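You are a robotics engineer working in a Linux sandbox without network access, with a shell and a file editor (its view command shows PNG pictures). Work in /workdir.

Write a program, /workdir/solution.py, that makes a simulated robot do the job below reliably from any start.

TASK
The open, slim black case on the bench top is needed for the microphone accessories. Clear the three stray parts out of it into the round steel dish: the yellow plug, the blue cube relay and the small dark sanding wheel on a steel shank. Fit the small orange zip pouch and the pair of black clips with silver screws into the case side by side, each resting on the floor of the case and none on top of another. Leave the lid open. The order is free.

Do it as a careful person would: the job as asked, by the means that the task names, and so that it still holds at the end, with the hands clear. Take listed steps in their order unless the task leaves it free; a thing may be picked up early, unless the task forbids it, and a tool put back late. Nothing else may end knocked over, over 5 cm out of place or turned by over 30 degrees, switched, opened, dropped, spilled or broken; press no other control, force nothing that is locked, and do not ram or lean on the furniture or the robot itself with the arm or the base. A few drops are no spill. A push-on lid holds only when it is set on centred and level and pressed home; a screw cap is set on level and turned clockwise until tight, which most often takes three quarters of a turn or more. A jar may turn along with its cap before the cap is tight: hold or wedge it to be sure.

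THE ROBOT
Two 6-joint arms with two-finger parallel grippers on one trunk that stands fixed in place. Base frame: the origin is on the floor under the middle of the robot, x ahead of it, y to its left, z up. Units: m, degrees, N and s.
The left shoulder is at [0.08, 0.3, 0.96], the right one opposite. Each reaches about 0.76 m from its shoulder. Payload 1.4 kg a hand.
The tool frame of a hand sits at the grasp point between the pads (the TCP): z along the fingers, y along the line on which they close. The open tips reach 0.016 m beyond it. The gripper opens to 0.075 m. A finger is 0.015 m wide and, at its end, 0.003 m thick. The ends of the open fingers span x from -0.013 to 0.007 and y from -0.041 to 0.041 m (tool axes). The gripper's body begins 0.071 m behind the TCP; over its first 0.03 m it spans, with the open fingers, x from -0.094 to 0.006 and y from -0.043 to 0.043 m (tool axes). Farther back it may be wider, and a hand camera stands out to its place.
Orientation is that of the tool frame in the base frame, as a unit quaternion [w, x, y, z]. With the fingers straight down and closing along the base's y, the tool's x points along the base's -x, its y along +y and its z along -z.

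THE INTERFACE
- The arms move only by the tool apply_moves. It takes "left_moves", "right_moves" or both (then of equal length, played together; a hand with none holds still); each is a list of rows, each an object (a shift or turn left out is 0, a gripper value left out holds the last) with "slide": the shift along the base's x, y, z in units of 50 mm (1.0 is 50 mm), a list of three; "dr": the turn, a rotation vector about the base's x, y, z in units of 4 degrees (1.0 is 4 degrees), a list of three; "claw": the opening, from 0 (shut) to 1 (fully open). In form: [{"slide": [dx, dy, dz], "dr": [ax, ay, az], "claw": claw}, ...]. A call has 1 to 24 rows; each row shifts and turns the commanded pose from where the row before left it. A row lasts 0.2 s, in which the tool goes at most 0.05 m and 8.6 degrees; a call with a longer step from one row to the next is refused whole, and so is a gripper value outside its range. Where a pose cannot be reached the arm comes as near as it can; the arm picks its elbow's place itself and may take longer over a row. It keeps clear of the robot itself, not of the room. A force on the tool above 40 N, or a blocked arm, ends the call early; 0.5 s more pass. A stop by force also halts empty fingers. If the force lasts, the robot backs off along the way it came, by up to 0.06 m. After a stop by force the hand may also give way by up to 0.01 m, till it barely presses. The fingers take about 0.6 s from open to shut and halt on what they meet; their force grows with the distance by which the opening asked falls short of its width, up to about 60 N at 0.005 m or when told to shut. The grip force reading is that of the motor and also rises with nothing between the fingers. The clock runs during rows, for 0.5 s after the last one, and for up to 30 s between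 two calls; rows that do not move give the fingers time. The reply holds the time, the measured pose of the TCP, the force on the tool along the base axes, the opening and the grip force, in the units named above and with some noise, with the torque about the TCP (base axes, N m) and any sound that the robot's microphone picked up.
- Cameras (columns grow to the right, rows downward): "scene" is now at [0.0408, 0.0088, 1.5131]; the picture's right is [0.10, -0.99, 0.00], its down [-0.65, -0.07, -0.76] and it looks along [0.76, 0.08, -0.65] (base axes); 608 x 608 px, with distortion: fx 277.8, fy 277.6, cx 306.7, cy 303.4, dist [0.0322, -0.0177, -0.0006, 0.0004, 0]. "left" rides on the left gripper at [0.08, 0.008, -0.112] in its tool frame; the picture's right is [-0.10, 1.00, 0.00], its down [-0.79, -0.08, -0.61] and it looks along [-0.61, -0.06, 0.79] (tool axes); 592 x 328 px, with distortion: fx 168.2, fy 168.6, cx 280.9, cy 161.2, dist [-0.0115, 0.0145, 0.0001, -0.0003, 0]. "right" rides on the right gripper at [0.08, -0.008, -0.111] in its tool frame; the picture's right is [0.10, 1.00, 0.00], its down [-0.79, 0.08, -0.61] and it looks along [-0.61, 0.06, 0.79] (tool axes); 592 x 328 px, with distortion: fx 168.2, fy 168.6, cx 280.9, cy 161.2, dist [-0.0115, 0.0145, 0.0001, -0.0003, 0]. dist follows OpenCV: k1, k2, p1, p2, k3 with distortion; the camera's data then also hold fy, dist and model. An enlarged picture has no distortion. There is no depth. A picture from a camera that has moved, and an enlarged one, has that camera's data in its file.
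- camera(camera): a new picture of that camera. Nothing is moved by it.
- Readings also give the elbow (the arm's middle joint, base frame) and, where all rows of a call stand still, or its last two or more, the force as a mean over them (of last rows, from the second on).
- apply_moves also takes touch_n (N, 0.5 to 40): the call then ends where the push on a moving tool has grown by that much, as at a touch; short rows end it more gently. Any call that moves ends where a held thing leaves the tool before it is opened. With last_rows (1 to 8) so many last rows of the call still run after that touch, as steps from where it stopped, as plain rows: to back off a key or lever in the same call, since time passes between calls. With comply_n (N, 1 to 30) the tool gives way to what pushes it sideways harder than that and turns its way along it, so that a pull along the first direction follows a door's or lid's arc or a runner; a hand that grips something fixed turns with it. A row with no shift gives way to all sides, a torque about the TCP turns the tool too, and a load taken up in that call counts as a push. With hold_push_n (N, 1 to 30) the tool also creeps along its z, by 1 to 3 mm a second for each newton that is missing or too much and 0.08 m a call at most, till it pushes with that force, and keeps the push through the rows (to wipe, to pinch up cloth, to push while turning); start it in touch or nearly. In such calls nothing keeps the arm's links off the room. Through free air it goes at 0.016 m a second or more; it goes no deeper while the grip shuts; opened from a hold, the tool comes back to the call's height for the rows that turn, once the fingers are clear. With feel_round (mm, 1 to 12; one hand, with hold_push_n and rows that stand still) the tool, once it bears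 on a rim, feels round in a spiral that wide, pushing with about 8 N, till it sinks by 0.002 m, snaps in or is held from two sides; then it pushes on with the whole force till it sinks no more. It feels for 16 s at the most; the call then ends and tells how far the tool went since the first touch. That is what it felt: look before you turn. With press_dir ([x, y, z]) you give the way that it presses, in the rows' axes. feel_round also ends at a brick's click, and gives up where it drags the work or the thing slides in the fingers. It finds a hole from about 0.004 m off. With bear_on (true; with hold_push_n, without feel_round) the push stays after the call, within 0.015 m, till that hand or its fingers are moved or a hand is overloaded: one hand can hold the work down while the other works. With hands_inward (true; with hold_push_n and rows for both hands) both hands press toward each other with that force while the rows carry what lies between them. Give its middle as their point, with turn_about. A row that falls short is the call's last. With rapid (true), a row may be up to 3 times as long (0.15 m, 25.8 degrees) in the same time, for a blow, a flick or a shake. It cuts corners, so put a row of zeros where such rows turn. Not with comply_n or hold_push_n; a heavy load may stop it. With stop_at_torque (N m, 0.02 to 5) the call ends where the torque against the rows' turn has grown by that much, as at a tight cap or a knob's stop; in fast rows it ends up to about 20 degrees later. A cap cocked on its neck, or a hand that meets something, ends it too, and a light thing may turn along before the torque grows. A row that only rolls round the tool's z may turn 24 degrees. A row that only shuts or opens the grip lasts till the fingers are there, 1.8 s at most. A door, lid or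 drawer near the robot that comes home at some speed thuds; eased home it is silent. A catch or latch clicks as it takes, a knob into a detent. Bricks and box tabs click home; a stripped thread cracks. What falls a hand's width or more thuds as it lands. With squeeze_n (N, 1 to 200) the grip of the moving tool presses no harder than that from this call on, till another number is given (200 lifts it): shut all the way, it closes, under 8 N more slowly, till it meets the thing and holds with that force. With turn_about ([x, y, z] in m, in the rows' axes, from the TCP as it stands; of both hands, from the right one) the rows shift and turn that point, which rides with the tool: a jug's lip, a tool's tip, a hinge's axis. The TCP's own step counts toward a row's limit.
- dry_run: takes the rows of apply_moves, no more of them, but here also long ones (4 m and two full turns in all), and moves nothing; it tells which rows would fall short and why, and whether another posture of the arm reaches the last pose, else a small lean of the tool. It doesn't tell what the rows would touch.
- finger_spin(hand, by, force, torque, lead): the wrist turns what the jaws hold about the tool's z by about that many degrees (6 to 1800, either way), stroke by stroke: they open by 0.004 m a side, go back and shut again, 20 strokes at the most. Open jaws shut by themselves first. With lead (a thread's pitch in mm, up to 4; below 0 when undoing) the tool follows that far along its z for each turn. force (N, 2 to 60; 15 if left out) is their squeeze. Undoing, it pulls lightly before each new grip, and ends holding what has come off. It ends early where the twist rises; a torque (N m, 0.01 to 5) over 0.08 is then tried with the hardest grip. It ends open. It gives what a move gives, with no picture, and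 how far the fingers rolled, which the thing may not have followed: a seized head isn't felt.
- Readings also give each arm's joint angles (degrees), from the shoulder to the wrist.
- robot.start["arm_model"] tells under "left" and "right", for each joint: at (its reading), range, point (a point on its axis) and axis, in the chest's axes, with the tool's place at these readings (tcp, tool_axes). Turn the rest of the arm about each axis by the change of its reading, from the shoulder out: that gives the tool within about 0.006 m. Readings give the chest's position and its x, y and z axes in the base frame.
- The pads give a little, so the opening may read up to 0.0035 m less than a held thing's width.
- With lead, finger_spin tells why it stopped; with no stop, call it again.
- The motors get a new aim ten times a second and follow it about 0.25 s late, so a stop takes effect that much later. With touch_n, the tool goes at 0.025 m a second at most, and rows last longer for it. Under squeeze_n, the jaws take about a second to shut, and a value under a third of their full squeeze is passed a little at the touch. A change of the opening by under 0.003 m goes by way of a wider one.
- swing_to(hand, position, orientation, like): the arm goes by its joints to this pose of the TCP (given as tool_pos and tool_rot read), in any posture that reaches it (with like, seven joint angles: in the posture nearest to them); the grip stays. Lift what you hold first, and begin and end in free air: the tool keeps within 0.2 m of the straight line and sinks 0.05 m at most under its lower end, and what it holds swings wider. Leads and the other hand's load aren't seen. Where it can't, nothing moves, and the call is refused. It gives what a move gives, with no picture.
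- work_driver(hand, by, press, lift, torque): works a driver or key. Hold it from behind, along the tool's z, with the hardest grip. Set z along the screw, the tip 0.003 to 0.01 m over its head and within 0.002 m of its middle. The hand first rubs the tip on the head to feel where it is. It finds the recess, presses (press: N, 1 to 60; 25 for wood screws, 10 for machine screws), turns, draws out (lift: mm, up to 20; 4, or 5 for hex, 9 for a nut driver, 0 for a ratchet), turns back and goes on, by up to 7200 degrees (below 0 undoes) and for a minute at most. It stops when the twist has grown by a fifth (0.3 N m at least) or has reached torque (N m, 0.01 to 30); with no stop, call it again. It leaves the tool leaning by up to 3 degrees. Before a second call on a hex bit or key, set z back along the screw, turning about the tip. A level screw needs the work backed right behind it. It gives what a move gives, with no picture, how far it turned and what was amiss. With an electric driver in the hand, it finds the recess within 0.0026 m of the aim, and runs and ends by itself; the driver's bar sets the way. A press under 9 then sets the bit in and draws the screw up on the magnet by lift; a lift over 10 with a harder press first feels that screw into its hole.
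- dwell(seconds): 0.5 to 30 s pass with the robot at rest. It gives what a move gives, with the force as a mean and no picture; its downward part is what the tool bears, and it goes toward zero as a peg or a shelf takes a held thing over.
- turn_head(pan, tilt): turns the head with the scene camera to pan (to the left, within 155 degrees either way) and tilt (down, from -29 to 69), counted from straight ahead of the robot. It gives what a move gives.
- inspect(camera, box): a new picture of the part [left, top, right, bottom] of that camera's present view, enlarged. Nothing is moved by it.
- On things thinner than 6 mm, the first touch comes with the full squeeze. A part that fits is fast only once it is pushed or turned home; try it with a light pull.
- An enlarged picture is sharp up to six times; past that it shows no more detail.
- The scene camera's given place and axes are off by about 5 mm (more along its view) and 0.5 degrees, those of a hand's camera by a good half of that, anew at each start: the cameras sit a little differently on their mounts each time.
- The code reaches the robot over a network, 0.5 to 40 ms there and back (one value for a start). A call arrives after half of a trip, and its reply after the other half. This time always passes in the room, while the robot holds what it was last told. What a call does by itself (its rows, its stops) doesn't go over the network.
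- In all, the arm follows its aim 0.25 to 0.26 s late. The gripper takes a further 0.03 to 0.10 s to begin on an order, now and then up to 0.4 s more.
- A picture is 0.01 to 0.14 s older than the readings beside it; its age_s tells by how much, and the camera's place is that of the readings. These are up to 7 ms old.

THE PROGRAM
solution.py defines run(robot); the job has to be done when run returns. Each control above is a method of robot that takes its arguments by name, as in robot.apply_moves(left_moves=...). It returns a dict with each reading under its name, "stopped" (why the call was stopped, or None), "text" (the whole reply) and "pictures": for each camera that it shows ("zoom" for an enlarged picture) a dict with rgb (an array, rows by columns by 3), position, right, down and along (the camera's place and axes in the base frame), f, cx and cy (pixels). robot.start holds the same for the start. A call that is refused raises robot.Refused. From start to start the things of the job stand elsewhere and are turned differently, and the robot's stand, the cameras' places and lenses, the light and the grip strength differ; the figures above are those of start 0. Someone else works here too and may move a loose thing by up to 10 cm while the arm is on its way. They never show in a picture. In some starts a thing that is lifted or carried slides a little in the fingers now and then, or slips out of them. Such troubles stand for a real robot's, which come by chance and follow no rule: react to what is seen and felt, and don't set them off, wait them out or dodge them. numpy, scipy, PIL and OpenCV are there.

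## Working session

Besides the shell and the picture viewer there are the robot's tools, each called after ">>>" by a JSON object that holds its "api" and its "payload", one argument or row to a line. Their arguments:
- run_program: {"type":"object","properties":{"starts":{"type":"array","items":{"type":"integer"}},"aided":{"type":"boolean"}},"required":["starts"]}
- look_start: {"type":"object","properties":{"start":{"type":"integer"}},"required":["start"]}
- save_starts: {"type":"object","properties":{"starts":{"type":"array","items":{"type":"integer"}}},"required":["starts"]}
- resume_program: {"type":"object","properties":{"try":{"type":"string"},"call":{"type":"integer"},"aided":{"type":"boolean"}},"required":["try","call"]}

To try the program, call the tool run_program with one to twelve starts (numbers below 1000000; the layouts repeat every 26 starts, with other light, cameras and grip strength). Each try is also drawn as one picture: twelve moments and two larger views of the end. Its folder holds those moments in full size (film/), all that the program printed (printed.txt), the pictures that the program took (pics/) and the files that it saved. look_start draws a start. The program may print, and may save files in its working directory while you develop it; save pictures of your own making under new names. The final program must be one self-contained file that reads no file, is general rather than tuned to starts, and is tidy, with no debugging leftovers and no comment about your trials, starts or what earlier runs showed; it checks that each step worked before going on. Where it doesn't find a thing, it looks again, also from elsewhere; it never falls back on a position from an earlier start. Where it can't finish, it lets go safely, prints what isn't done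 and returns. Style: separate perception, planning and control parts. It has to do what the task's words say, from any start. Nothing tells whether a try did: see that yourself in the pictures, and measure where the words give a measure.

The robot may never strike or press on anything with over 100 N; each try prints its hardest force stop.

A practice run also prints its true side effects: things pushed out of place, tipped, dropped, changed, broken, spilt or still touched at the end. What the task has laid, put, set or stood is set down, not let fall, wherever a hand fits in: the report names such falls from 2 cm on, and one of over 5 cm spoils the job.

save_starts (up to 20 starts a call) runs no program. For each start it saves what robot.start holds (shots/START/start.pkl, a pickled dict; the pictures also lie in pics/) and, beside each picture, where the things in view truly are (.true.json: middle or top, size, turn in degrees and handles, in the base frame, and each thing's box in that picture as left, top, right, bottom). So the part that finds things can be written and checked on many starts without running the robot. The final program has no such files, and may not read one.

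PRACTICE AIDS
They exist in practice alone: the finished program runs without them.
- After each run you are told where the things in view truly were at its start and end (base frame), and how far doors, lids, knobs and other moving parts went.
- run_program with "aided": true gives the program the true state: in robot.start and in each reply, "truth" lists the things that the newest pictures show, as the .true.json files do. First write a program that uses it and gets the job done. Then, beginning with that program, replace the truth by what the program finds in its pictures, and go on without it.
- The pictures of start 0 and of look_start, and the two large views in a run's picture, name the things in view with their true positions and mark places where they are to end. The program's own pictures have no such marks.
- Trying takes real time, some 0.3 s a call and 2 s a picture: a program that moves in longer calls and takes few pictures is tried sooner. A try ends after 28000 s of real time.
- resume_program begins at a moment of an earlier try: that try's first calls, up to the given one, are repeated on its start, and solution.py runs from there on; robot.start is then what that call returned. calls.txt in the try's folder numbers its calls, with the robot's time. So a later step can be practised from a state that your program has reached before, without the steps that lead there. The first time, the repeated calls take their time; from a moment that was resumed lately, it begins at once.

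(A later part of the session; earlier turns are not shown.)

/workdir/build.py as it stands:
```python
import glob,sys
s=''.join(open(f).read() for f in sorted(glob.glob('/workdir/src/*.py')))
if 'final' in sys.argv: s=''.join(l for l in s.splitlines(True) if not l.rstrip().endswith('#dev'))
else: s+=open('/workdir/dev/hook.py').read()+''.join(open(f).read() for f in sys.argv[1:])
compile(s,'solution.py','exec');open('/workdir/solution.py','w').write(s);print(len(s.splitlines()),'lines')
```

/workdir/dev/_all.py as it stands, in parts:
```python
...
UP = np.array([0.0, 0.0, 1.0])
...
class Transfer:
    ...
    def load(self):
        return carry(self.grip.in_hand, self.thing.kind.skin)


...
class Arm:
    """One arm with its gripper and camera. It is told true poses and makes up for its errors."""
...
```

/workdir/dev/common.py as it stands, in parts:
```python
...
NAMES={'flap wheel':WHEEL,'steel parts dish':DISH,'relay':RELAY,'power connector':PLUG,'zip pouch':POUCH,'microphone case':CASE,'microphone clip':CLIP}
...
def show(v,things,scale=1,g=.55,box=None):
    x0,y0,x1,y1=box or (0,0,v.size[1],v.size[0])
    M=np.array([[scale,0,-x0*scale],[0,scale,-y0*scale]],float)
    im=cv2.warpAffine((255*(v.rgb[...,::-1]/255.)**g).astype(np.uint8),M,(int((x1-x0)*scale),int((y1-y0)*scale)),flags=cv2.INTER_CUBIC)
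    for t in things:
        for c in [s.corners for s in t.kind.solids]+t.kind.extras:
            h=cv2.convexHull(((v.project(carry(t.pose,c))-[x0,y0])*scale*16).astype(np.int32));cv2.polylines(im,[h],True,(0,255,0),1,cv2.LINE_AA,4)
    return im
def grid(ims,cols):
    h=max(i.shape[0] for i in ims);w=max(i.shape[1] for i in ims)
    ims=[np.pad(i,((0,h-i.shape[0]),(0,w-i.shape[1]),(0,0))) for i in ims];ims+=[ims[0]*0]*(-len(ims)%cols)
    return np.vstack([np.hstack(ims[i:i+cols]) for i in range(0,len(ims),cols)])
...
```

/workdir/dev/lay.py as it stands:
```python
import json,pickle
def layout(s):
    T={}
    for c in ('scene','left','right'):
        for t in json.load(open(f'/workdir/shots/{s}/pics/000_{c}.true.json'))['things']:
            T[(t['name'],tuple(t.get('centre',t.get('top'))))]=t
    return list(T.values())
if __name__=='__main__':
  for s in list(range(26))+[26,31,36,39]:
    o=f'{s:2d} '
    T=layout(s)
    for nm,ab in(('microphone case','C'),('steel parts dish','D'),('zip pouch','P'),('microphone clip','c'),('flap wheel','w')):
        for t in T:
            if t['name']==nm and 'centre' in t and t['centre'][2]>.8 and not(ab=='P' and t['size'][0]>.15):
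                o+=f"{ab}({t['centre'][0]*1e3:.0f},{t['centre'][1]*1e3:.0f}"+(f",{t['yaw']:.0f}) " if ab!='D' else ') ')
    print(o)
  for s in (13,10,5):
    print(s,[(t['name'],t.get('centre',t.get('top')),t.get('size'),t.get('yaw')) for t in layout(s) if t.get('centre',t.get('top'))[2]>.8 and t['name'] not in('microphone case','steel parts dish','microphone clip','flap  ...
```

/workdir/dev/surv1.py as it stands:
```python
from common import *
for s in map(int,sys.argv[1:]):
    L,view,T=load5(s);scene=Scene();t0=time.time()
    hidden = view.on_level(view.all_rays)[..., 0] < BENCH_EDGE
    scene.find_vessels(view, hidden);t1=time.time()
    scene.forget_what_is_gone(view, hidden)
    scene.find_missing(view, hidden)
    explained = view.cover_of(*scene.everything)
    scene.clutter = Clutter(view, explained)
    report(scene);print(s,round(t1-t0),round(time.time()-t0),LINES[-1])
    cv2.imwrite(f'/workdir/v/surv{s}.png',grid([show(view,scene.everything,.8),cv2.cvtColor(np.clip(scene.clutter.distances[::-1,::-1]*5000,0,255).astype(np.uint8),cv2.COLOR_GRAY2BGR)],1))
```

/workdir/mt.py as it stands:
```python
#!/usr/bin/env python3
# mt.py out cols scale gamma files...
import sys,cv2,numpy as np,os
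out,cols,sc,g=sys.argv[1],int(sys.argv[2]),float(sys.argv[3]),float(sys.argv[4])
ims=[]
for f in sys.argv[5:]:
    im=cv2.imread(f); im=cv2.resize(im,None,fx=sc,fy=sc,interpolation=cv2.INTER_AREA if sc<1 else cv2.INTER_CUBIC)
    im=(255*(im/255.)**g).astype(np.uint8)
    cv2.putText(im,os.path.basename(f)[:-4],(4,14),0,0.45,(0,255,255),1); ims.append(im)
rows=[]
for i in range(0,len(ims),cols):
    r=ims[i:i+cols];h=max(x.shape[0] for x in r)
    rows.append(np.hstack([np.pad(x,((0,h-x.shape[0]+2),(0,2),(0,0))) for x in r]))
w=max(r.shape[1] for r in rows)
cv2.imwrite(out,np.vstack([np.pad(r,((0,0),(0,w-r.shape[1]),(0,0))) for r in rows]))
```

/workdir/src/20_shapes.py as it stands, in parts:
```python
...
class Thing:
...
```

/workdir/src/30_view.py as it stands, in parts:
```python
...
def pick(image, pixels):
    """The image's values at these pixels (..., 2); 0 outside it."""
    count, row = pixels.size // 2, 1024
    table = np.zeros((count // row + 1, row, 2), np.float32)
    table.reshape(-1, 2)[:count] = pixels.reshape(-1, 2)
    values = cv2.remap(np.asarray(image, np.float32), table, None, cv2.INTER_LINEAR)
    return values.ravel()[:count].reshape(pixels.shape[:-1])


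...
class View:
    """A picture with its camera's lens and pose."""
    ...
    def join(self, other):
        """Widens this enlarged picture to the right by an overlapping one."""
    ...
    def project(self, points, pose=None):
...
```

```bash
cd /workdir && python3 - <<'E'
p='src/30_view.py';s=open(p).read()
s=s.replace("    return values.ravel()[:count].reshape(pixels.shape[:-1])\n","    return values.reshape(table.size // 2, -1)[:count].reshape(pixels.shape[:-1] + image.shape[2:])\n")
open(p,'w').write(s)
E
cd dev && (python3 surv1.py 3 12 13 5 10 15 & python3 surv1.py 22 24 25 11 20 21; wait)
```

```text
3 2 20 [-1] SCENE case:b(659,248,-94)0.49 dish:b(518,-3,0)0.75 plug:c(637,295,-94)0.53 relay:c(634,240,-5)0.48 wheel:c(626,172,-93)0.53 pouch:b(515,340,160)0.40 clip:b(511,165,-57)0.52 clip:b(516,246,-44)0.49
12 2 21 [-1] SCENE case:b(669,254,-92)0.49 dish:b(608,-96,0)0.68 plug:c(645,300,91)0.56 relay:c(645,244,-2)0.51 wheel:c(644,176,-90)0.55 pouch:b(505,366,92)0.53 clip:b(472,237,-89)0.43 clip:b(495,161,-10)0.36
13 2 22 [-1] SCENE case:b(708,245,-7)0.48 dish:b(641,-16,0)0.60 plug:c(661,223,173)0.82 relay:c(718,218,-7)0.62 wheel:c(788,212,-6)0.33 pouch:b(512,314,79)0.58 clip:b(531,119,174)0.52 clip:b(484,201,63)0.32
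5 2 20 [-1] SCENE case:b(677,94,92)0.52 dish:b(575,-166,0)0.84 pouch:b(508,256,152)0.55 clip:b(534,30,-165)0.49 clip:b(519,126,167)0.42
10 2 21 [-1] SCENE case:b(644,213,97)0.38 dish:b(623,-96,0)0.75 pouch:b(495,340,69)0.55 clip:b(496,105,162)0.46 clip:b(490,183,-70)0.39
15 2 21 [-1] SCENE case:b(649,177,79)0.41 dish:b(643,-99,0)0.66 pouch:b(511,312,76)0.56 clip:b(502,85,-155)0.53 clip:b(487,195,130)0.48
22 2 20 [-1] SCENE case:b(672,254,-90)0.45 dish:b(546,-18,0)0.71 plug:c(645,305,92)0.57 relay:c(645,247,89)0.44 wheel:c(647,179,-88)0.60 pouch:b(526,385,115)0.57 clip:b(548,180,-168)0.59 clip:b(543,272,-33)0.47
24 2 22 [-1] SCENE case:b(701,154,4)0.57 dish:b(614,-166,0)0.74 plug:c(656,125,-176)0.95 relay:c(712,129,3)0.80 wheel:c(780,136,7)0.32 pouch:b(522,258,90)0.64 clip:b(485,51,163)0.46 clip:b(493,150,-27)0.38
25 2 24 [-1] SCENE case:b(703,155,1)0.67 dish:b(540,-159,0)0.87 plug:c(658,130,2)0.97 relay:c(713,131,1)0.79 wheel:c(780,135,6)0.28 pouch:b(524,315,50)0.71 clip:b(500,68,-25)0.40 clip:b(500,219,25)0.36
11 2 26 [-1] SCENE case:b(665,196,-90)0.46 dish:b(574,-174,0)0.86 plug:c(640,243,92)0.58 relay:c(641,187,-1)0.61 wheel:c(643,120,-88)0.56 pouch:b(491,314,99)0.55 clip:b(553,196,-86)0.48 clip:b(544,120,42)0.45
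20 2 16 [-1] SCENE case:b(657,203,100)0.46 dish:b(582,-149,0)0.75 pouch:b(503,288,13)0.51 clip:b(509,119,-26)0.43 clip:b(483,226,7)0.33
21 2 24 [-1] SCENE case:b(666,155,-91)0.45 dish:b(522,-228,0)0.70 plug:c(640,201,-90)0.67 relay:c(640,144,89)0.61 wheel:c(641,76,-89)0.64 pouch:b(518,243,169)0.58 clip:b(547,38,-166)0.51 clip:b(553,169,-15)0.36
```

```bash
cd /workdir && python3 build.py && python3 mt.py a.png 2 0.7 1 v/surv12.png v/surv13.png; ls v | head -50
```

```text
1534 lines
a.png
b.png
m0.png
m1.png
m2.png
surv10.png
surv11.png
surv12.png
surv13.png
surv15.png
surv20.png
surv21.png
surv22.png
surv24.png
surv25.png
surv3.png
surv5.png
```

>>> {"api": "run_program", "payload": {
  "starts": [3,22,12],
  "aided": true
}}

```text
start 3: the program ran to its end; ended at 265 s after 176 calls; force stops 0; side effects: none; picture: runs/008_start3/film.png
truly, at the start (base frame, m): flap wheel middle [0.62, 0.171, 0.864], turned -93.0 degrees; steel parts dish middle [0.513, -0.004, 0.861], turned 177.0 degrees; relay middle [0.629, 0.239, 0.867], turned -93.0 degrees; power connector middle [0.632, 0.293, 0.861], turned -93.0 degrees; zip pouch middle [0.51, 0.34, 0.851], turned 159.0 degrees; microphone case top [0.654, 0.247, 0.854], turned -94.0 degrees; microphone clip middle [0.506, 0.164, 0.853], turned -59.0 degrees; microphone clip middle [0.511, 0.246, 0.853], turned -45.0 degrees; microphone case middle [0.654, 0.247, 0.855], turned -94.0 degrees; borescope case right catch middle [0.553, 0.538, 0.873], turned to -0.0 degrees (shut 0.0, open 85.0); tool case middle [0.589, -0.455, 0.655], turned -88.0 degrees; microphone case lid middle [0.744, 0.24, 0.929], turned to 99.8 degrees (shut 0.0, open 100.0); tool case middle [0.589, -0.455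, 0.615], turned -89.0 degrees; tool case middle [0.589, -0.455, 0.575], turned -90.0 degrees; zip pouch middle [0.6, -0.255, 0.54], turned -90.0 degrees; parts box middle [0.59, -0.07, 0.615], turned -92.0 degrees
truly, at the end (base frame, m): flap wheel middle [0.489, 0.017, 0.864], turned 41.0 degrees; steel parts dish middle [0.513, -0.004, 0.861], turned 177.0 degrees; relay middle [0.544, -0.004, 0.867], turned -105.0 degrees; power connector middle [0.488, -0.012, 0.861], turned -148.0 degrees; zip pouch middle [0.657, 0.242, 0.865], turned 121.0 degrees; microphone case top [0.654, 0.247, 0.854], turned -94.0 degrees; microphone clip middle [0.648, 0.17, 0.867], turned -10.0 degrees; microphone clip middle [0.658, 0.331, 0.867], turned 21.0 degrees; borescope case right catch middle [0.553, 0.538, 0.873], turned to -0.0 degrees (shut 0.0, open 85.0); borescope case left catch middle [0.553, 0.682, 0.873], turned to -0.0 degrees (shut 0.0, open 85.0); microphone case middle [0.654, 0.247, 0.855], turned -94.0 degrees; tool case middle [0.589, -0.455, 0.655], turned -88.0 degrees
truly, parts that move: borescope case right catch turns from 0 (shut) to 85 (open) degrees: -0 at the start, -0 to -0 on the way, -0 at the end; microphone case lid turns from 0 (shut) to 100 (open) degrees: 99.8 at the start, 99.8 to 100 on the way, 100 at the end; borescope case left catch turns from 0 (shut) to 85 (open) degrees: -0 at the start, -0 to -0 on the way, -0 at the end; borescope case lid turns from 0 (shut) to 108 (open) degrees: 108 at the start, 108 to 108 on the way, 108 at the end

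start 22: the program ran to its end; ended at 244 s after 167 calls; force stops 0; side effects: none; picture: runs/008_start22/film.png
truly, at the start (base frame, m): flap wheel middle [0.64, 0.173, 0.865], turned -90.0 degrees; steel parts dish middle [0.539, -0.019, 0.861], turned 50.0 degrees; relay middle [0.64, 0.24, 0.867], turned -90.0 degrees; power connector middle [0.64, 0.295, 0.861], turned -90.0 degrees; zip pouch middle [0.526, 0.378, 0.851], turned 112.0 degrees; microphone case top [0.665, 0.25, 0.854], turned -91.0 degrees; microphone clip middle [0.545, 0.175, 0.853], turned -169.0 degrees; microphone clip middle [0.54, 0.266, 0.853], turned -34.0 degrees; microphone case middle [0.665, 0.25, 0.855], turned -91.0 degrees; borescope case right catch middle [0.553, 0.538, 0.873], turned to -0.0 degrees (shut 0.0, open 85.0); tool case middle [0.589, -0.455, 0.655], turned -88.0 degrees; microphone case lid middle [0.755, 0.248, 0.929], turned to 100.0 degrees (shut 0.0, open 100.0); tool case middle [0.589, -0.455, 0.615], turned -89.0 degrees; tool case middle [0.589, -0.455, 0.575], turned -90.0 degrees; zip pouch middle [0.6, -0.255, 0.54], turned -90.0 degrees; parts box middle [0.59, -0.07, 0.615], turned -92.0 degrees
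truly, at the end (base frame, m): flap wheel middle [0.637, 0.171, 0.864], turned -94.0 degrees; steel parts dish middle [0.539, -0.019, 0.861], turned 51.0 degrees; relay middle [0.571, -0.03, 0.867], turned -103.0 degrees; power connector middle [0.528, 0.016, 0.861], turned -165.0 degrees; zip pouch middle [0.689, 0.22, 0.865], turned -78.0 degrees; microphone case top [0.665, 0.249, 0.854], turned -91.0 degrees; microphone clip middle [0.663, 0.299, 0.867], turned 179.0 degrees; microphone clip middle [0.675, 0.34, 0.867], turned -11.0 degrees; microphone case middle [0.665, 0.249, 0.855], turned -91.0 degrees; microphone case lid middle [0.756, 0.248, 0.929], turned to 100.0 degrees (shut 0.0, open 100.0); zip pouch middle [0.79, 0.58, 0.866], turned -88.0 degrees; borescope case middle [0.718, 0.61, 0.867], turned -90.0 degrees; borescope middle [0.708, 0.612, 0.868], turned -87.0 degrees; borescope case left catch middle [0.553, 0.682, 0.873], turned to -0.0 degrees (shut 0.0, open 85.0); borescope case lid middle [0.909, 0.602, 1.016], turned to 108.0 degrees (shut 0.0, open 108.0); tripod bag middle [1.004, 0.22, 1.063], turned -90.0 degrees
truly, parts that move: borescope case right catch turns from 0 (shut) to 85 (open) degrees: -0 at the start, -0 to -0 on the way, -0 at the end; microphone case lid turns from 0 (shut) to 100 (open) degrees: 100 at the start, 99.9 to 100 on the way, 100 at the end; borescope case left catch turns from 0 (shut) to 85 (open) degrees: -0 at the start, -0 to -0 on the way, -0 at the end; borescope case lid turns from 0 (shut) to 108 (open) degrees: 108 at the start, 108 to 108 on the way, 108 at the end
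CRASH Traceback (most recent call last):
  File "solution.py", line 1530, in run
    try: _run(Logged(robot))
         ~~~~^^^^^^^^^^^^^^^
  File "solution.py", line 1502, in run
    Job(robot).run()
    ~~~~~~~~~~~~~~^^
  File "solution.py", line 1497, in run
    self.travel(arm, arm.posture(PARKED))
    ~~~~~~~~~~~^^^^^^^^^^^^^^^^^^^^^^^^^^
  File "solution.py", line 1407, in travel
    raise Setback("no free way")
<run_path>.Setback: no free way

start 12: the program ran to its end; ended at 336 s after 198 calls; force stops 0; side effects: none; picture: runs/008_start12/film.png
truly, at the start (base frame, m): flap wheel middle [0.64, 0.173, 0.865], turned -90.0 degrees; steel parts dish middle [0.608, -0.101, 0.861], turned 11.0 degrees; relay middle [0.64, 0.24, 0.867], turned -90.0 degrees; power connector middle [0.64, 0.295, 0.861], turned -90.0 degrees; zip pouch middle [0.5, 0.362, 0.851], turned 93.0 degrees; microphone case top [0.665, 0.25, 0.854], turned -91.0 degrees; microphone clip middle [0.492, 0.157, 0.853], turned -12.0 degrees; microphone clip middle [0.468, 0.233, 0.853], turned -88.0 degrees; microphone case middle [0.665, 0.25, 0.855], turned -91.0 degrees; borescope case right catch middle [0.553, 0.538, 0.873], turned to -0.0 degrees (shut 0.0, open 85.0); tool case middle [0.589, -0.455, 0.655], turned -88.0 degrees; microphone case lid middle [0.755, 0.248, 0.929], turned to 100.0 degrees (shut 0.0, open 100.0); tool case middle [0.589, -0.455, 0.615], turned -89.0 degrees; tool case middle [0.589, -0.455, 0.575], turned -90.0 degrees; zip pouch middle [0.6, -0.255, 0.54], turned -90.0 degrees; parts box middle [0.59, -0.07, 0.615], turned -92.0 degrees
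truly, at the end (base frame, m): flap wheel middle [0.623, -0.084, 0.864], turned -11.0 degrees; steel parts dish middle [0.608, -0.101, 0.861], turned 11.0 degrees; relay middle [0.581, -0.097, 0.867], turned -112.0 degrees; power connector middle [0.611, -0.137, 0.861], turned -152.0 degrees; zip pouch middle [0.664, 0.293, 0.865], turned 61.0 degrees; microphone case top [0.664, 0.252, 0.854], turned -91.0 degrees; microphone clip middle [0.492, 0.157, 0.853], turned -12.0 degrees; microphone clip middle [0.468, 0.233, 0.853], turned -88.0 degrees; borescope case right catch middle [0.553, 0.538, 0.873], turned to -0.0 degrees (shut 0.0, open 85.0); borescope case left catch middle [0.553, 0.682, 0.873], turned to -0.0 degrees (shut 0.0, open 85.0); microphone case middle [0.664, 0.252, 0.855], turned -91.0 degrees; tool case middle [0.589, -0.455, 0.655], turned -88.0 degrees
truly, parts that move: borescope case right catch turns from 0 (shut) to 85 (open) degrees: -0 at the start, -0 to -0 on the way, -0 at the end; microphone case lid turns from 0 (shut) to 100 (open) degrees: 100 at the start, 100 to 100 on the way, 100 at the end; borescope case left catch turns from 0 (shut) to 85 (open) degrees: -0 at the start, -0 to -0 on the way, -0 at the end; borescope case lid turns from 0 (shut) to 108 (open) degrees: 108 at the start, 108 to 108 on the way, 108 at the end
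```

```bash
cd /workdir && cat runs/008_start3/notes.txt; for s in 22 12; do grep -v "settle\|fix" runs/008_start$s/notes.txt; done
```

```text
[5] SCENE case:b(659,248,-94)0.49 dish:b(518,-3,0)0.75 plug:c(637,295,-94)0.53 relay:c(634,240,-4)0.47 wheel:c(626,172,-94)0.56 pouch:b(515,341,160)0.41 clip:b(511,165,-57)0.51 clip:b(516,246,-44)0.50
[12] mount [3.1 0.3 2.1 3.1 0.3 2.2 3.1 0.3 2. ]
[14]    fix (([0.3, 0.5, 0.4]), ([2.3, 0.9, 1.7]))
[16]    fix (([ 2.3, -1.9,  0.7]), ([1.3, 1. , 0.9]))
[18]    fix (([ 1.1,  6. , -4.5]), ([0.7, 0.4, 0.5]))
[20]    fix (([-0.3,  0.5,  0.2]), ([0.8, 0.8, 0.7]))
[20] PLAN relay>dish l 1.1+0.6 [b0 t30 w28|b-2 t31]
[23]    fix None
[23]    seen ((0.41), ([6. , 1.3, 0. ]))
[24]    settle 1 miss [ 0.6 -0.2 -3.2] lead [1.  3.4 0. ] elbow 42.0
[30]    settle 4 miss [-1.7  0.1 -0.6] lead [-4.   3.7 -3. ] elbow 36.0
[31]    fix None
[32]    opening 27.3 of 28.0 28.2
[33]    opening 27.3 of 28.0 28.9
[34]    opening 27.3 of 28.0 27.8
[35]    fix (([ 0.6, -0.3, -1.2]), ([0.2, 0.2, 0.2]))
[35]    seen ((0.58), ([0., 0., 0.]))
[36]    settle 1 miss [-0.9  0.3 -1. ] lead [ 1.2 -1.3 -1.1] elbow 33.0
[39]    settle 2 miss [ 0.1  0.3 -0.4] lead [ 2.5 -0.7 -0.7] elbow 36.0
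[42]    fix (([-0.1, -0.1, -0.9]), ([0.2, 0.2, 0.2]))
[42]    seen ((0.51), ([-7.5,  0. ,  0. ]))
[46] SCENE case:b(659,248,-94)0.49 dish:b(518,-3,0)0.75 plug:c(637,295,-94)0.53 wheel:c(626,172,-94)0.56 pouch:b(515,341,160)0.41 clip:b(511,165,-57)0.51 clip:b(516,246,-44)0.50 relay:d(547,-3,-15)0.60
[46] PLAN wheel>dish l 5.0+1.8 [b-20 t20 w22|b11 t11]
[49]    fix None
[49]    seen ((0.3), ([-2. ,  0.8,  0. ]))
[50]    settle 1 miss [-0.1  0.4 -3.7] lead [-0.2 -1.8 -0. ] elbow 28.0
[53]    settle 2 miss [-0.3  0.3 -0.4] lead [-1.4  0.  -6.9] elbow 36.0
[54]    fix None
[55]    opening 20.5 of 22.0 29.6
[56]    opening 20.5 of 22.0 29.3
[58]    opening 20.5 of 22.0 29.5
[59]    fix (([2.3, 1. , 0.1]), ([0.2, 0.2, 0.3]))
[59]    seen ((0.64), ([0.2, 0.5, 0. ]))
[60]    settle 1 miss [ 0.  -0.5  8.5] lead [-0.6 -1.1  0.1] elbow 42.0
[63]    settle 2 miss [ 0.6 -0.3  0.1] lead [-1.9 -0.9 -4.1] elbow 47.0
[66]    fix (([-1. , -1. ,  0.3]), ([0.2, 0.2, 0.3]))
[66]    seen ((0.38), ([-0.7,  4. ,  0. ]))
[70] SCENE case:b(659,248,-94)0.49 dish:b(518,-3,0)0.75 plug:c(637,295,-94)0.53 pouch:b(515,341,160)0.41 clip:b(511,165,-57)0.51 clip:b(516,246,-44)0.50 relay:d(547,-3,-15)0.60 wheel:d(493,18,43)0.62
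[70] PLAN  plug>dish l 1.5+1.9 [b0 t30 w44|b2 t27]
[73]    fix None
[73]    seen ((0.73), ([ 0.5, -0.5,  0. ]))
[74]    settle 1 miss [-0.4 -1.  -4. ] lead [-0.2 -2.  -0. ] elbow 27.0
[75]    settle 0 miss [-0.3 -0.6 -0.4] lead [-0.  0.  0.] elbow 38.0
[76]    fix None
[77]    opening 35.3 of 44.0 30.0
[78]    opening 35.3 of 44.0 29.6
[79]    opening 35.3 of 44.0 29.3
[80]    fix (([ 0.9,  0.6, -0.8]), ([0.6, 0.4, 1. ]))
[80]    seen ((0.55), ([-0.2, -0.3,  0. ]))
[81]    settle 1 miss [-0.5 -0.3 -2.6] lead [-0.6 -2.2  0.2] elbow 42.0
[86]    settle 4 miss [ 0.5 -0.3  1. ] lead [-1.8 -0.6 -6.2] elbow 50.0
[89]    fix (([-1.9, -1.3, -0.6]), ([0.4, 0.2, 0.7]))
[89]    seen None
[93] SCENE case:b(659,248,-94)0.49 dish:b(518,-3,0)0.75 pouch:b(515,341,160)0.41 clip:b(511,165,-57)0.51 clip:b(516,246,-44)0.50 relay:d(547,-3,-15)0.60 plug:d(491,-11,-149)0.57 wheel:d(492,18,42)0.61
[93] PLAN pouch>case l 0.7+1.9 [b0 t40 w40|b9 t42]
[96]    fix (([ 0.2, -0.4, -0.4]), ([0.4, 0.3, 0.3]))
[96]    seen ((0.68), ([ 0.8, -1.7,  0. ]))
[97]    settle 1 miss [-0.2 -0.5 -0.1] lead [ 3.9 -1.4 -0.4] elbow 91.0
[100]    settle 2 miss [ 0.4  0.4 -0.2] lead [-1.8 -1.8 -4.8] elbow 98.0
[101]    fix (([-0.8, -0.2,  0.9]), ([0.6, 0.3, 0.4]))
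[102]    opening 36.5 of 40.0 29.0
[103]    opening 36.5 of 40.0 29.3
[104]    opening 36.5 of 40.0 28.5
[105]    fix None
[105]    seen None
[107]    settle 2 miss [ 0.1  0.7 -1.4] lead [ 1.7 -2.4  0. ] elbow 29.0
[113]    settle 4 miss [-2.1  0.  -4. ] lead [  2.8   3.  -11.1] elbow 35.0
[116]    fix (([ 0.7, -1.5, -0.2]), ([0.3, 0.4, 0.5]))
[116]    seen ((0.64), ([ 5. , -5.5,  0. ]))
[119] SCENE case:b(659,248,-94)0.49 dish:b(518,-3,0)0.75 clip:b(511,165,-57)0.51 clip:b(516,246,-44)0.50 relay:d(547,-3,-15)0.60 plug:d(491,-11,-149)0.57 wheel:d(492,18,42)0.61 pouch:c(662,243,122)0.74
[119] PLAN  clip>case l 0.5+0.5 [b0 t35 w26|b-0 t35]
[122]    fix (([ 0.1,  0.9, -0.2]), ([0.4, 0.7, 0.9]))
[122]    seen ((0.25), ([ 0., -1.,  0.]))
[126]    settle 4 miss [-0.6  0.9 -0.4] lead [-0.7 -1.6  0.2] elbow 75.0
[130]    settle 3 miss [ 0.6 -0.3  0.1] lead [-0.9  0.4 -5. ] elbow 82.0
[131]    fix None
[132]    opening 24.8 of 26.0 26.1
[133]    opening 24.8 of 26.0 26.7
[134]    opening 24.9 of 26.0 30.2
[135]    fix None
[135]    seen ((0.39), ([ 0.2, -0.5,  0. ]))
[137]    settle 2 miss [-0.9  0.1 -2.4] lead [ 2.1 -1.6 -0. ] elbow 27.0
[143]    settle 4 miss [-1.3  0.1 -2.3] lead [-6.5  1.5 -4.8] elbow 38.0
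[146]    fix (([-0.2,  1.2, -0.5]), ([0.4, 0.3, 0.5]))
[146]    seen ((0.06), ([-2.2,  2. ,  0. ]))
[150] SCENE case:b(659,248,-94)0.49 dish:b(518,-3,0)0.75 clip:b(516,246,-44)0.50 relay:d(547,-3,-15)0.60 plug:d(491,-11,-149)0.57 wheel:d(492,18,42)0.61 pouch:c(662,243,122)0.74 clip:c(654,172,-10)0.26
[150] PLAN  clip>case l 0.5+0.9 [b0 t35 w26|b2 t36]
[153]    fix (([-0.9,  0.7, -0.1]), ([0.3, 0.3, 0.3]))
[153]    seen ((0.25), ([ 0.8, -2. ,  0. ]))
[155]    settle 2 miss [-0.9  0.  -1.1] lead [ 1.8 -2.1 -0. ] elbow 80.0
[158]    settle 2 miss [ 0.4 -0.3 -0. ] lead [-0.5 -0.4 -3.8] elbow 87.0
[159]    fix (([ 0.6, -0.2,  0.3]), ([0.2, 0.1, 0.2]))
[160]    opening 25.0 of 26.0 29.2
[161]    opening 25.0 of 26.0 29.5
[162]    opening 25.1 of 26.0 29.2
[163]    fix (([ 2. , -3. , -1.2]), ([1.1, 0.3, 1. ]))
[163]    seen None
[164]    settle 1 miss [ 0.2  0.4 -1.4] lead [ 2.2  3.1 -0.5] elbow 31.0
[170]    settle 4 miss [-2.  -0.  -1.9] lead [-4.2  4.1 -8.8] elbow 33.0
[173]    fix (([ 0.1,  1.6, -0.8]), ([0.5, 0.2, 0.4]))
[173]    seen ((0.16), ([ 2.5, -1.7,  0. ]))
[176] SCENE case:b(659,248,-94)0.49 dish:b(518,-3,0)0.75 relay:d(547,-3,-15)0.60 plug:d(491,-11,-149)0.57 wheel:d(492,18,42)0.61 pouch:c(662,243,122)0.74 clip:c(654,172,-10)0.26
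[176] cpu 48
[5] SCENE case:b(672,255,-90)0.44 dish:b(543,-17,0)0.70 plug:c(645,305,92)0.57 relay:c(646,247,-1)0.47 wheel:c(647,179,-87)0.59 pouch:b(526,385,115)0.58 clip:b(549,180,-168)0.57 clip:b(543,272,-33)0.48
[12] mount [ 6.   1.4 -0.6  6.2  1.3 -0.6  6.   1.3 -0.7]
[20] PLAN relay>dish l 0.5+0.5 [b0 t35 w28|b-2 t37]
[23]    seen ((0.39), ([4. , 0.3, 0. ]))
[31]    opening 27.3 of 28.0 30.7
[32]    opening 27.3 of 28.0 30.8
[33]    opening 27.3 of 28.0 30.0
[34]    seen ((0.55), ([ 0.8, -0.3,  0. ]))
[45]    seen ((0.36), ([-6.8,  1. ,  0. ]))
[49] SCENE case:b(672,255,-90)0.44 dish:b(543,-17,0)0.70 pouch:b(526,385,115)0.58 clip:b(549,180,-168)0.57 clip:b(543,272,-33)0.48 plug:c(646,305,-87)0.60 relay:d(574,-28,79)0.65 wheel:c(642,177,-94)0.49
[49] no plan sanding wheel
[49] PLAN  plug>dish l 1.5+1.6 [b0 t30 w44|b1 t33]
[52]    seen ((0.62), ([ 0.8, -3.2,  0. ]))
[61]    opening 35.6 of 44.0 30.3
[62]    opening 35.6 of 44.0 30.8
[63]    opening 35.6 of 44.0 31.0
[64]    seen ((0.61), ([1. , 0.8, 0. ]))
[74]    seen ((0.62), ([-5.8,  8.7,  0. ]))
[78] SCENE case:b(672,255,-90)0.44 dish:b(546,-17,0)0.70 clip:b(549,180,-168)0.57 clip:b(543,272,-33)0.48 wheel:c(642,177,-94)0.49 plug:d(530,18,15)0.70 relay:d(574,-28,-12)0.65 pouch:b(530,453,114)0.51
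[78] no plan sanding wheel
[78] PLAN pouch>case l 2.9+3.8 [b10 t18 w40|b-21 t24]
[81]    seen ((0.8), ([-3.2, -1.5,  0. ]))
[86]    opening 39.6 of 40.0 30.2
[87]    opening 39.4 of 40.0 29.1
[89]    opening 39.4 of 40.0 28.4
[90]    seen None
[101]    seen ((0.71), ([11.8, -0.5,  0. ]))
[104] SCENE case:b(672,255,-90)0.44 dish:b(546,-17,0)0.70 clip:b(549,180,-168)0.57 clip:b(543,272,-33)0.48 wheel:c(642,177,-94)0.49 plug:d(530,18,15)0.70 relay:d(574,-28,-12)0.65 pouch:c(694,227,103)0.77
[104] no plan sanding wheel
[104] PLAN  clip>case l 0.5+1.6 [b0 t35 w26|b-3 t37]
[107]    seen ((0.31), ([-0.2,  0. ,  0. ]))
[119]    opening 24.9 of 26.0 30.9
[120]    opening 24.9 of 26.0 30.8
[121]    opening 24.9 of 26.0 30.8
[122]    seen ((0.54), ([-5.5,  4. ,  0. ]))
[132]    seen ((0.11), ([-4. , -0.3,  0. ]))
[135] SCENE case:b(672,255,-90)0.44 dish:b(546,-17,0)0.70 clip:b(543,272,-33)0.48 wheel:c(642,177,-94)0.49 plug:d(530,18,15)0.70 relay:d(574,-28,-12)0.65 pouch:c(694,227,103)0.77 clip:c(668,307,180)0.25
[135] no plan sanding wheel
[135] PLAN  clip>case l 0.5+1.9 [b0 t35 w26|b4 t38]
[138]    seen ((0.18), ([-1.3, -0.2,  0. ]))
[151]    opening 25.0 of 26.0 30.0
[152]    opening 25.0 of 26.0 30.1
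[153]    opening 24.8 of 26.0 29.5
[154]    seen ((0.54), ([-5.2,  4.7,  0. ]))
[167]    seen ((0.1), ([-1.2, -2.8,  0. ]))
[167] Traceback (most recent call last):
  File "solution.py", line 1530, in run
    try: _run(Logged(robot))
         ~~~~^^^^^^^^^^^^^^^
  File "solution.py", line 1502, in run
    Job(robot).run()
    ~~~~~~~~~~~~~~^^
  File "solution.py", line 1497, in run
    self.travel(arm, arm.posture(PARKED))
    ~~~~~~~~~~~^^^^^^^^^^^^^^^^^^^^^^^^^^
  File "solution.py", line 1407, in travel
    raise Setback("no free way")
<run_path>.Setback: no free way

[167] cpu 42
[5] SCENE case:b(669,254,-92)0.49 dish:b(608,-96,0)0.69 plug:c(645,299,-91)0.55 relay:c(645,244,-1)0.54 wheel:c(644,176,-90)0.56 pouch:b(505,366,92)0.54 clip:b(473,237,-88)0.44 clip:b(495,161,-11)0.37
[12] mount [-2.1 -1.1 -1.2 -2.  -1.1 -1.1 -2.1 -1.1 -1.2]
[20] PLAN relay>dish l 1.3+1.8 [b0 t40 w28|b-5 t47]
[23]    seen ((0.28), ([ 1.3, -0.8,  0. ]))
[28]    opening 27.5 of 28.0 29.2
[29]    opening 27.5 of 28.0 29.3
[31]    opening 27.5 of 28.0 29.1
[32]    seen ((0.47), ([ 3.5, -2.3,  0. ]))
[43]    seen ((0.14), ([11. , -6.5,  0. ]))
[47] SCENE case:b(669,254,-92)0.49 dish:b(608,-96,0)0.69 plug:c(645,299,-91)0.55 wheel:c(644,176,-90)0.56 pouch:b(505,366,92)0.54 clip:b(473,237,-88)0.44 clip:b(495,161,-11)0.37 relay:d(579,-91,-21)0.67
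[47] PLAN wheel>dish l 6.5+4.3 [b10 t41 w22|b-10 t53]
[50]    seen None
[58]    opening 20.2 of 22.0 28.6
[59]    opening 20.2 of 22.0 27.8
[60]    opening 20.3 of 22.0 28.1
[61]    seen ((0.52), ([ 2. , -1.8,  0. ]))
[69]    seen ((0.26), ([-15.5,   3.5,   0. ]))
[73] SCENE case:b(669,254,-92)0.49 dish:b(608,-96,0)0.69 plug:c(645,299,-91)0.55 pouch:b(505,366,92)0.54 clip:b(473,237,-88)0.44 clip:b(495,161,-11)0.37 relay:d(579,-91,-21)0.67 wheel:d(619,-78,-11)0.45
[73] PLAN  plug>dish l 2.3+7.4 [b0 t45 w44|b10 t58]
[76]    seen ((0.55), ([-1.5, -4.2,  0. ]))
[86]    opening 35.3 of 44.0 29.0
[87]    opening 35.3 of 44.0 29.4
[88]    opening 35.3 of 44.0 29.2
[89]    seen ((0.51), ([ 0.5, -1. ,  0. ]))
[96]    seen None
[100] SCENE case:b(669,254,-92)0.49 dish:b(608,-96,0)0.69 pouch:b(505,366,92)0.54 clip:b(473,237,-88)0.44 clip:b(495,161,-11)0.37 relay:d(579,-91,-21)0.67 wheel:d(619,-78,-11)0.45 plug:d(608,-131,28)0.67
[100] PLAN pouch>case l 0.7+1.2 [b0 t40 w40|b10 t42]
[103]    seen ((0.0), ([ -1. , -15.2,   0. ]))
[103] SETBACK it has moved
[106] SCENE case:b(669,254,-92)0.49 dish:b(608,-96,0)0.69 clip:b(473,237,-88)0.44 clip:b(495,161,-11)0.37 relay:d(579,-91,-21)0.67 wheel:d(619,-78,-11)0.45 plug:d(608,-131,28)0.67 pouch:b(556,313,90)0.60
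[106] PLAN pouch>case l 1.4+1.9 [b-5 t35 w40|b-15 t38]
[109]    seen ((0.54), ([-1.5,  0.7,  0. ]))
[115]    opening 37.8 of 40.0 27.2
[116]    opening 37.8 of 40.0 26.9
[117]    opening 37.8 of 40.0 26.6
[118]    seen None
[128]    seen ((0.42), ([4.5, 4.2, 0. ]))
[131] SCENE case:b(668,255,-92)0.54 dish:b(608,-96,0)0.69 clip:b(473,237,-88)0.44 clip:b(495,161,-11)0.37 relay:d(579,-91,-21)0.67 wheel:d(619,-78,-11)0.45 plug:d(608,-131,28)0.67 pouch:c(669,296,62)0.73
[131] PLAN  clip>case l 0.5+0.6 [b0 t35 w26|b1 t35]
[135]    seen ((0.14), ([ 0.5, -0.3,  0. ]))
[135] SETBACK it has moved
[138] SCENE case:b(668,255,-92)0.54 dish:b(608,-96,0)0.69 clip:b(473,237,-88)0.44 clip:b(495,161,-11)0.37 relay:d(579,-91,-21)0.67 wheel:d(619,-78,-11)0.45 plug:d(608,-131,28)0.67 pouch:c(669,296,62)0.73
[138] PLAN  clip>case l 0.5+0.6 [b0 t35 w26|b-4 t36]
[142]    seen ((0.13), ([-0.7,  0.5,  0. ]))
[142] SETBACK it has moved
[146] SCENE case:b(668,255,-92)0.54 dish:b(608,-96,0)0.69 clip:b(473,237,-88)0.44 clip:b(495,161,-11)0.37 relay:d(579,-91,-21)0.67 wheel:d(619,-78,-11)0.45 plug:d(608,-131,28)0.67 pouch:c(669,296,62)0.73
[146] PLAN  clip>case l 0.5+0.9 [b0 t35 w26|b-3 t34]
[150]    seen ((0.13), ([ 0.8, -0.5,  0. ]))
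[150] SETBACK it has moved
[154] SCENE case:b(668,255,-92)0.54 dish:b(608,-96,0)0.69 clip:b(473,237,-88)0.44 clip:b(495,161,-11)0.37 relay:d(579,-91,-21)0.67 wheel:d(619,-78,-11)0.45 plug:d(608,-131,28)0.67 pouch:c(669,296,62)0.73
[154] PLAN  clip>case l 0.7+0.7 [b0 t40 w26|b-3 t41]
[157]    seen ((0.14), ([0.2, 2. , 0. ]))
[157] SETBACK it has moved
[160] SCENE case:b(668,255,-92)0.54 dish:b(608,-96,0)0.69 clip:b(473,237,-88)0.44 clip:b(495,161,-11)0.37 relay:d(579,-91,-21)0.67 wheel:d(619,-78,-11)0.45 plug:d(608,-131,28)0.67 pouch:c(669,296,62)0.73
[160] PLAN  clip>case l 0.5+0.7 [b0 t35 w26|b-0 t36]
[164]    seen ((0.13), ([ 0. , -0.3,  0. ]))
[164] SETBACK it has moved
[168] SCENE case:b(668,255,-92)0.54 dish:b(608,-96,0)0.69 clip:b(473,237,-88)0.44 clip:b(495,161,-11)0.37 relay:d(579,-91,-21)0.67 wheel:d(619,-78,-11)0.45 plug:d(608,-131,28)0.67 pouch:c(669,296,62)0.73
[168] PLAN  clip>case l 0.5+0.7 [b0 t35 w26|b-2 t36]
[172]    seen ((0.13), ([ 1.2, -0.5,  0. ]))
[172] SETBACK it has moved
[175] SCENE case:b(668,255,-92)0.54 dish:b(608,-96,0)0.69 clip:b(473,237,-88)0.44 clip:b(495,161,-11)0.37 relay:d(579,-91,-21)0.67 wheel:d(619,-78,-11)0.45 plug:d(608,-131,28)0.67 pouch:c(669,296,62)0.73
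[175] PLAN  clip>case l 0.5+0.7 [b0 t35 w26|b-2 t37]
[179]    seen ((0.13), ([-0.7,  0. ,  0. ]))
[179] SETBACK it has moved
[182] SCENE case:b(668,255,-92)0.54 dish:b(608,-96,0)0.69 clip:b(473,237,-88)0.44 clip:b(495,161,-11)0.37 relay:d(579,-91,-21)0.67 wheel:d(619,-78,-11)0.45 plug:d(608,-131,28)0.67 pouch:c(669,296,62)0.73
[182] PLAN  clip>case l 0.5+0.6 [b0 t35 w26|b-2 t37]
[186]    seen ((0.13), ([ 0.5, -1. ,  0. ]))
[186] SETBACK it has moved
[190] SCENE case:b(668,255,-92)0.54 dish:b(608,-96,0)0.69 clip:b(473,237,-88)0.44 clip:b(495,161,-11)0.37 relay:d(579,-91,-21)0.67 wheel:d(619,-78,-11)0.45 plug:d(608,-131,28)0.67 pouch:c(669,296,62)0.73
[190] PLAN  clip>case l 0.5+0.5 [b0 t35 w26|b-5 t37]
[194]    seen ((0.15), ([ 0.7, -0.3,  0. ]))
[194] SETBACK it has moved
[198] SCENE case:b(668,255,-92)0.54 dish:b(608,-96,0)0.69 clip:b(473,237,-88)0.44 clip:b(495,161,-11)0.37 relay:d(579,-91,-21)0.67 wheel:d(619,-78,-11)0.45 plug:d(608,-131,28)0.67 pouch:c(669,296,62)0.73
[198] cpu 49
```

View /workdir/runs/008_start3/film.png

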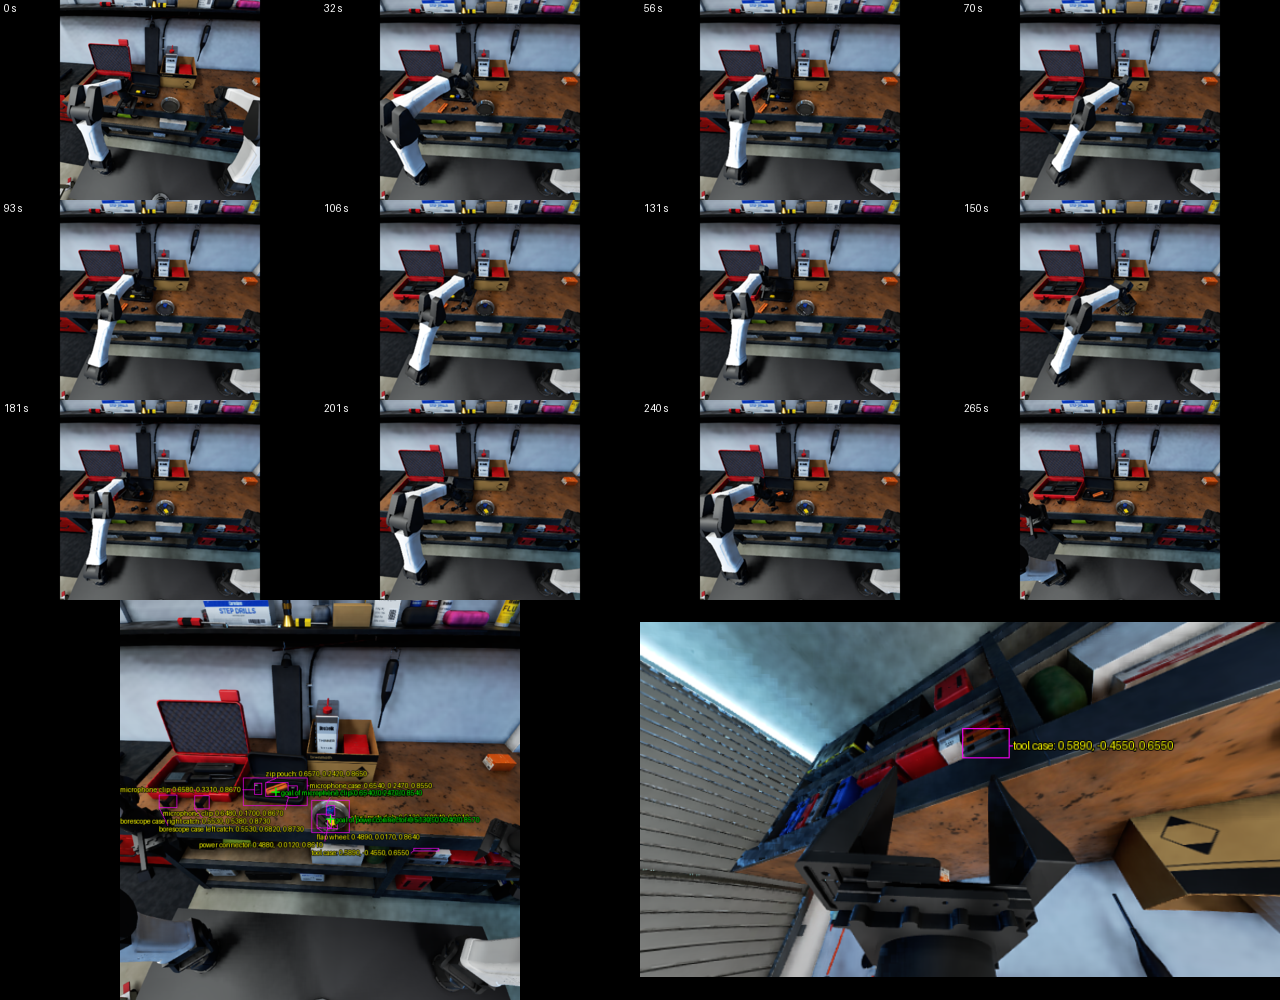

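```bash
cd /workdir && cat >> dev/common.py <<'E'

KINDS={k.name:k for k in NAMES.values()}
def unplain(x): return Thing(KINDS[x[0]],x[1],x[2],x[3])
def replay(run):
    """yields (call index, what, view, things(scene), extra)"""
    L=pickle.load(open(glob.glob(f'/workdir/runs/{run}/log.pkl')[0],'rb'));i=-1;zs=[];scene=[];v=None;hand=None
    for n,k,r in L:
        if n!='keep':
            i+=1
            if n=='inspect' and k['camera']=='scene': zs.append(r['pictures']['zoom'])
            elif n=='inspect': pic=r['pictures']['zoom']
            elif n=='camera': pic=r['pictures'][k['camera']]
        elif k[0]=='scene':
            v=View(zs[-2]);v.join(View(zs[-1]));scene=[unplain(x) for x in k[1:]];yield i,'scene',v,scene,None
        elif k[0]=='hand':
            v=View(pic);v.pose=k[2];hand=Arm.__new__(Arm);hand.side=k[1];hand.mount=k[3];hand.reply={k[1]+'_opening':k[4]};yield i,'hand',v,scene,hand
        elif k[0]=='check': yield i,'check',v,scene,(hand,unplain(k[1]))
def label(im,t): cv2.putText(im,str(t),(4,16),0,.55,(0,255,255),1,cv2.LINE_AA);return im
E
cat > dev/chk.py <<'E'
from common import *
ims=[]
for a in sys.argv[1:]:
    run,calls=a.split(':');calls=list(map(int,calls.split(',')))
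    D={}
    for i,w,v,sc,x in replay(run):
        if i in calls:
            D[i]=label(show(v,[x[1]] if w=='check' else sc,1 if w!='scene' else 1),f'{run[4:]} {i}')
    ims+=D.values()
cv2.imwrite('/workdir/v/a.png',grid(ims,3 if ims[0].shape[1]<700 else 1))
E
cd dev && python3 chk.py 008_start3:23,31,49,122,146,173 008_start12:135,50 008_start22:167
```

```text
(no output)
```

View /workdir/v/a.png

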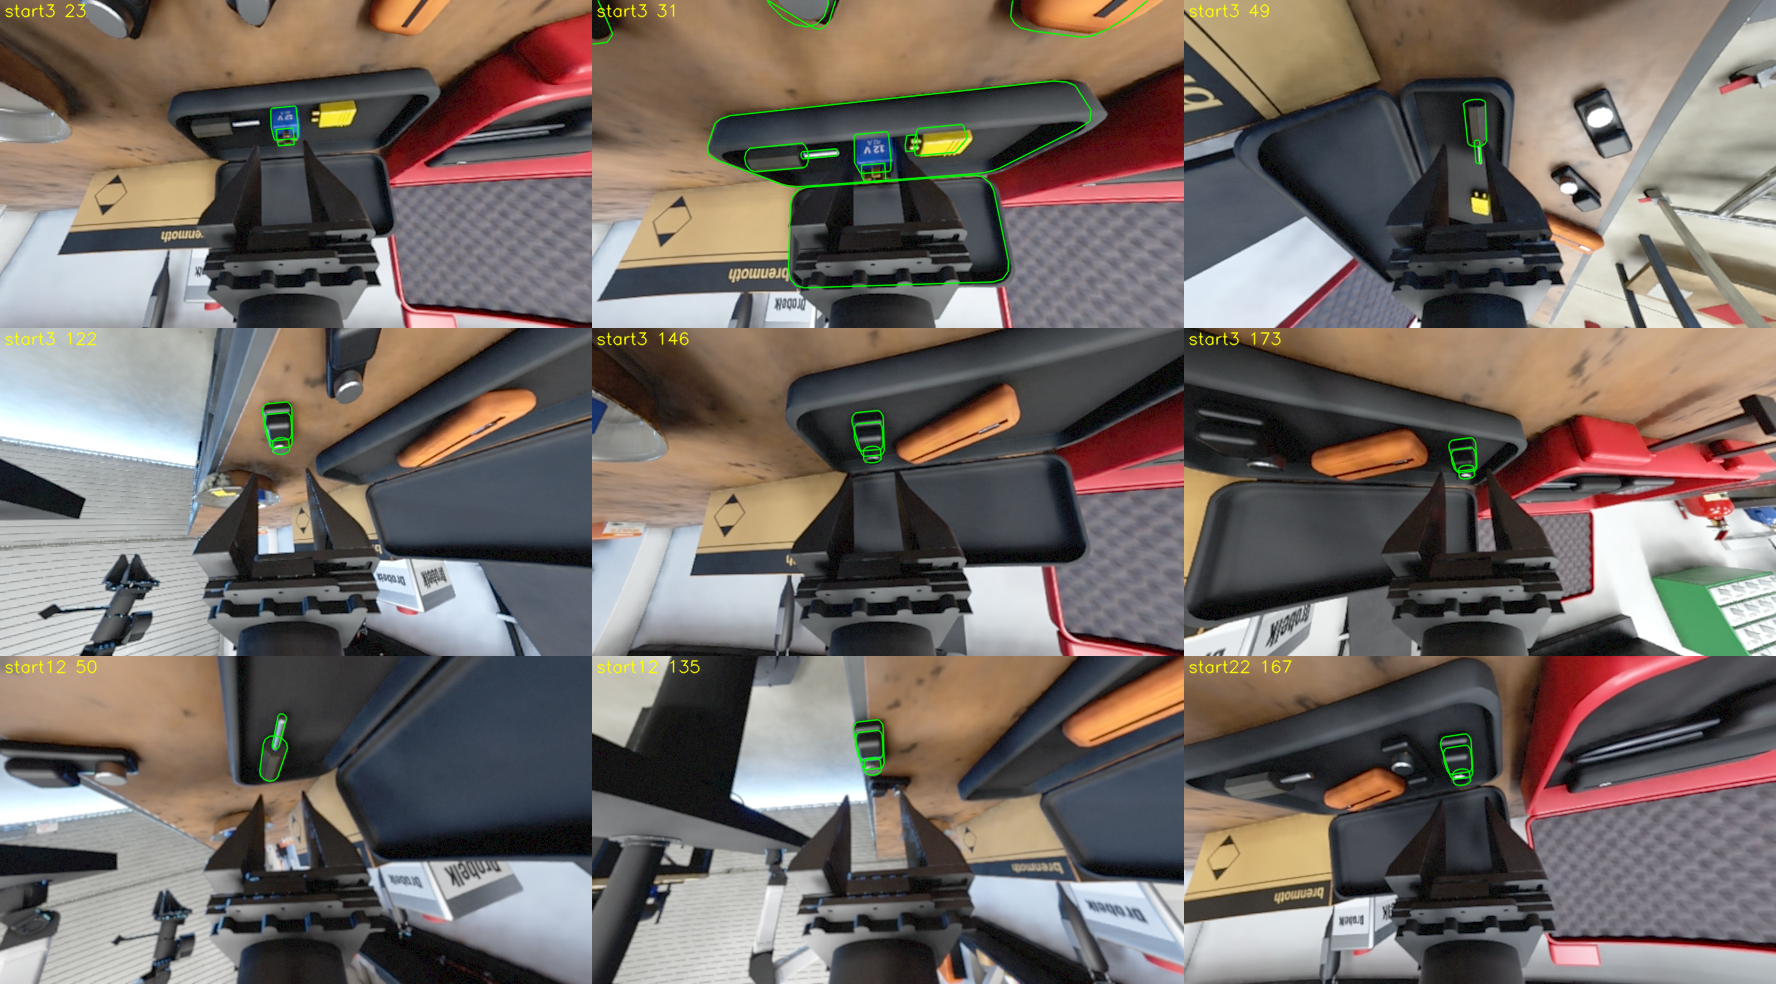

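```bash
cd /workdir && cat > dev/chk2.py <<'E'
from common import *
ims=[]
for a in sys.argv[1:]:
    run,calls=a.split(':');calls=list(map(int,calls.split(',')))
    R=[x for x in replay(run) if x[1]=='scene']
    for i,w,v,sc,x in R:
        if i in calls or (-1 in calls and i==R[-1][0]):
            c=v.project(sc[0].position+UP*.02).astype(int)
            ims.append(label(show(v,[],2,box=(c[0]-200,c[1]-80,c[0]+200,c[1]+80)),f'{run[4:]} {i}'))
            e=np.hypot(*np.moveaxis(v.edges,-1,0))[c[1]-80:c[1]+80,c[0]-200:c[0]+200]
            ims.append(cv2.resize(cv2.cvtColor((e*255).astype(np.uint8),cv2.COLOR_GRAY2BGR),None,fx=2,fy=2))
print(v.size,v.focal)
cv2.imwrite('/workdir/v/a.png',grid(ims,2))
E
cd dev && python3 chk2.py 008_start3:176 008_start22:135
```

```text
(608, 1198) [1067.7 1067.7]
```

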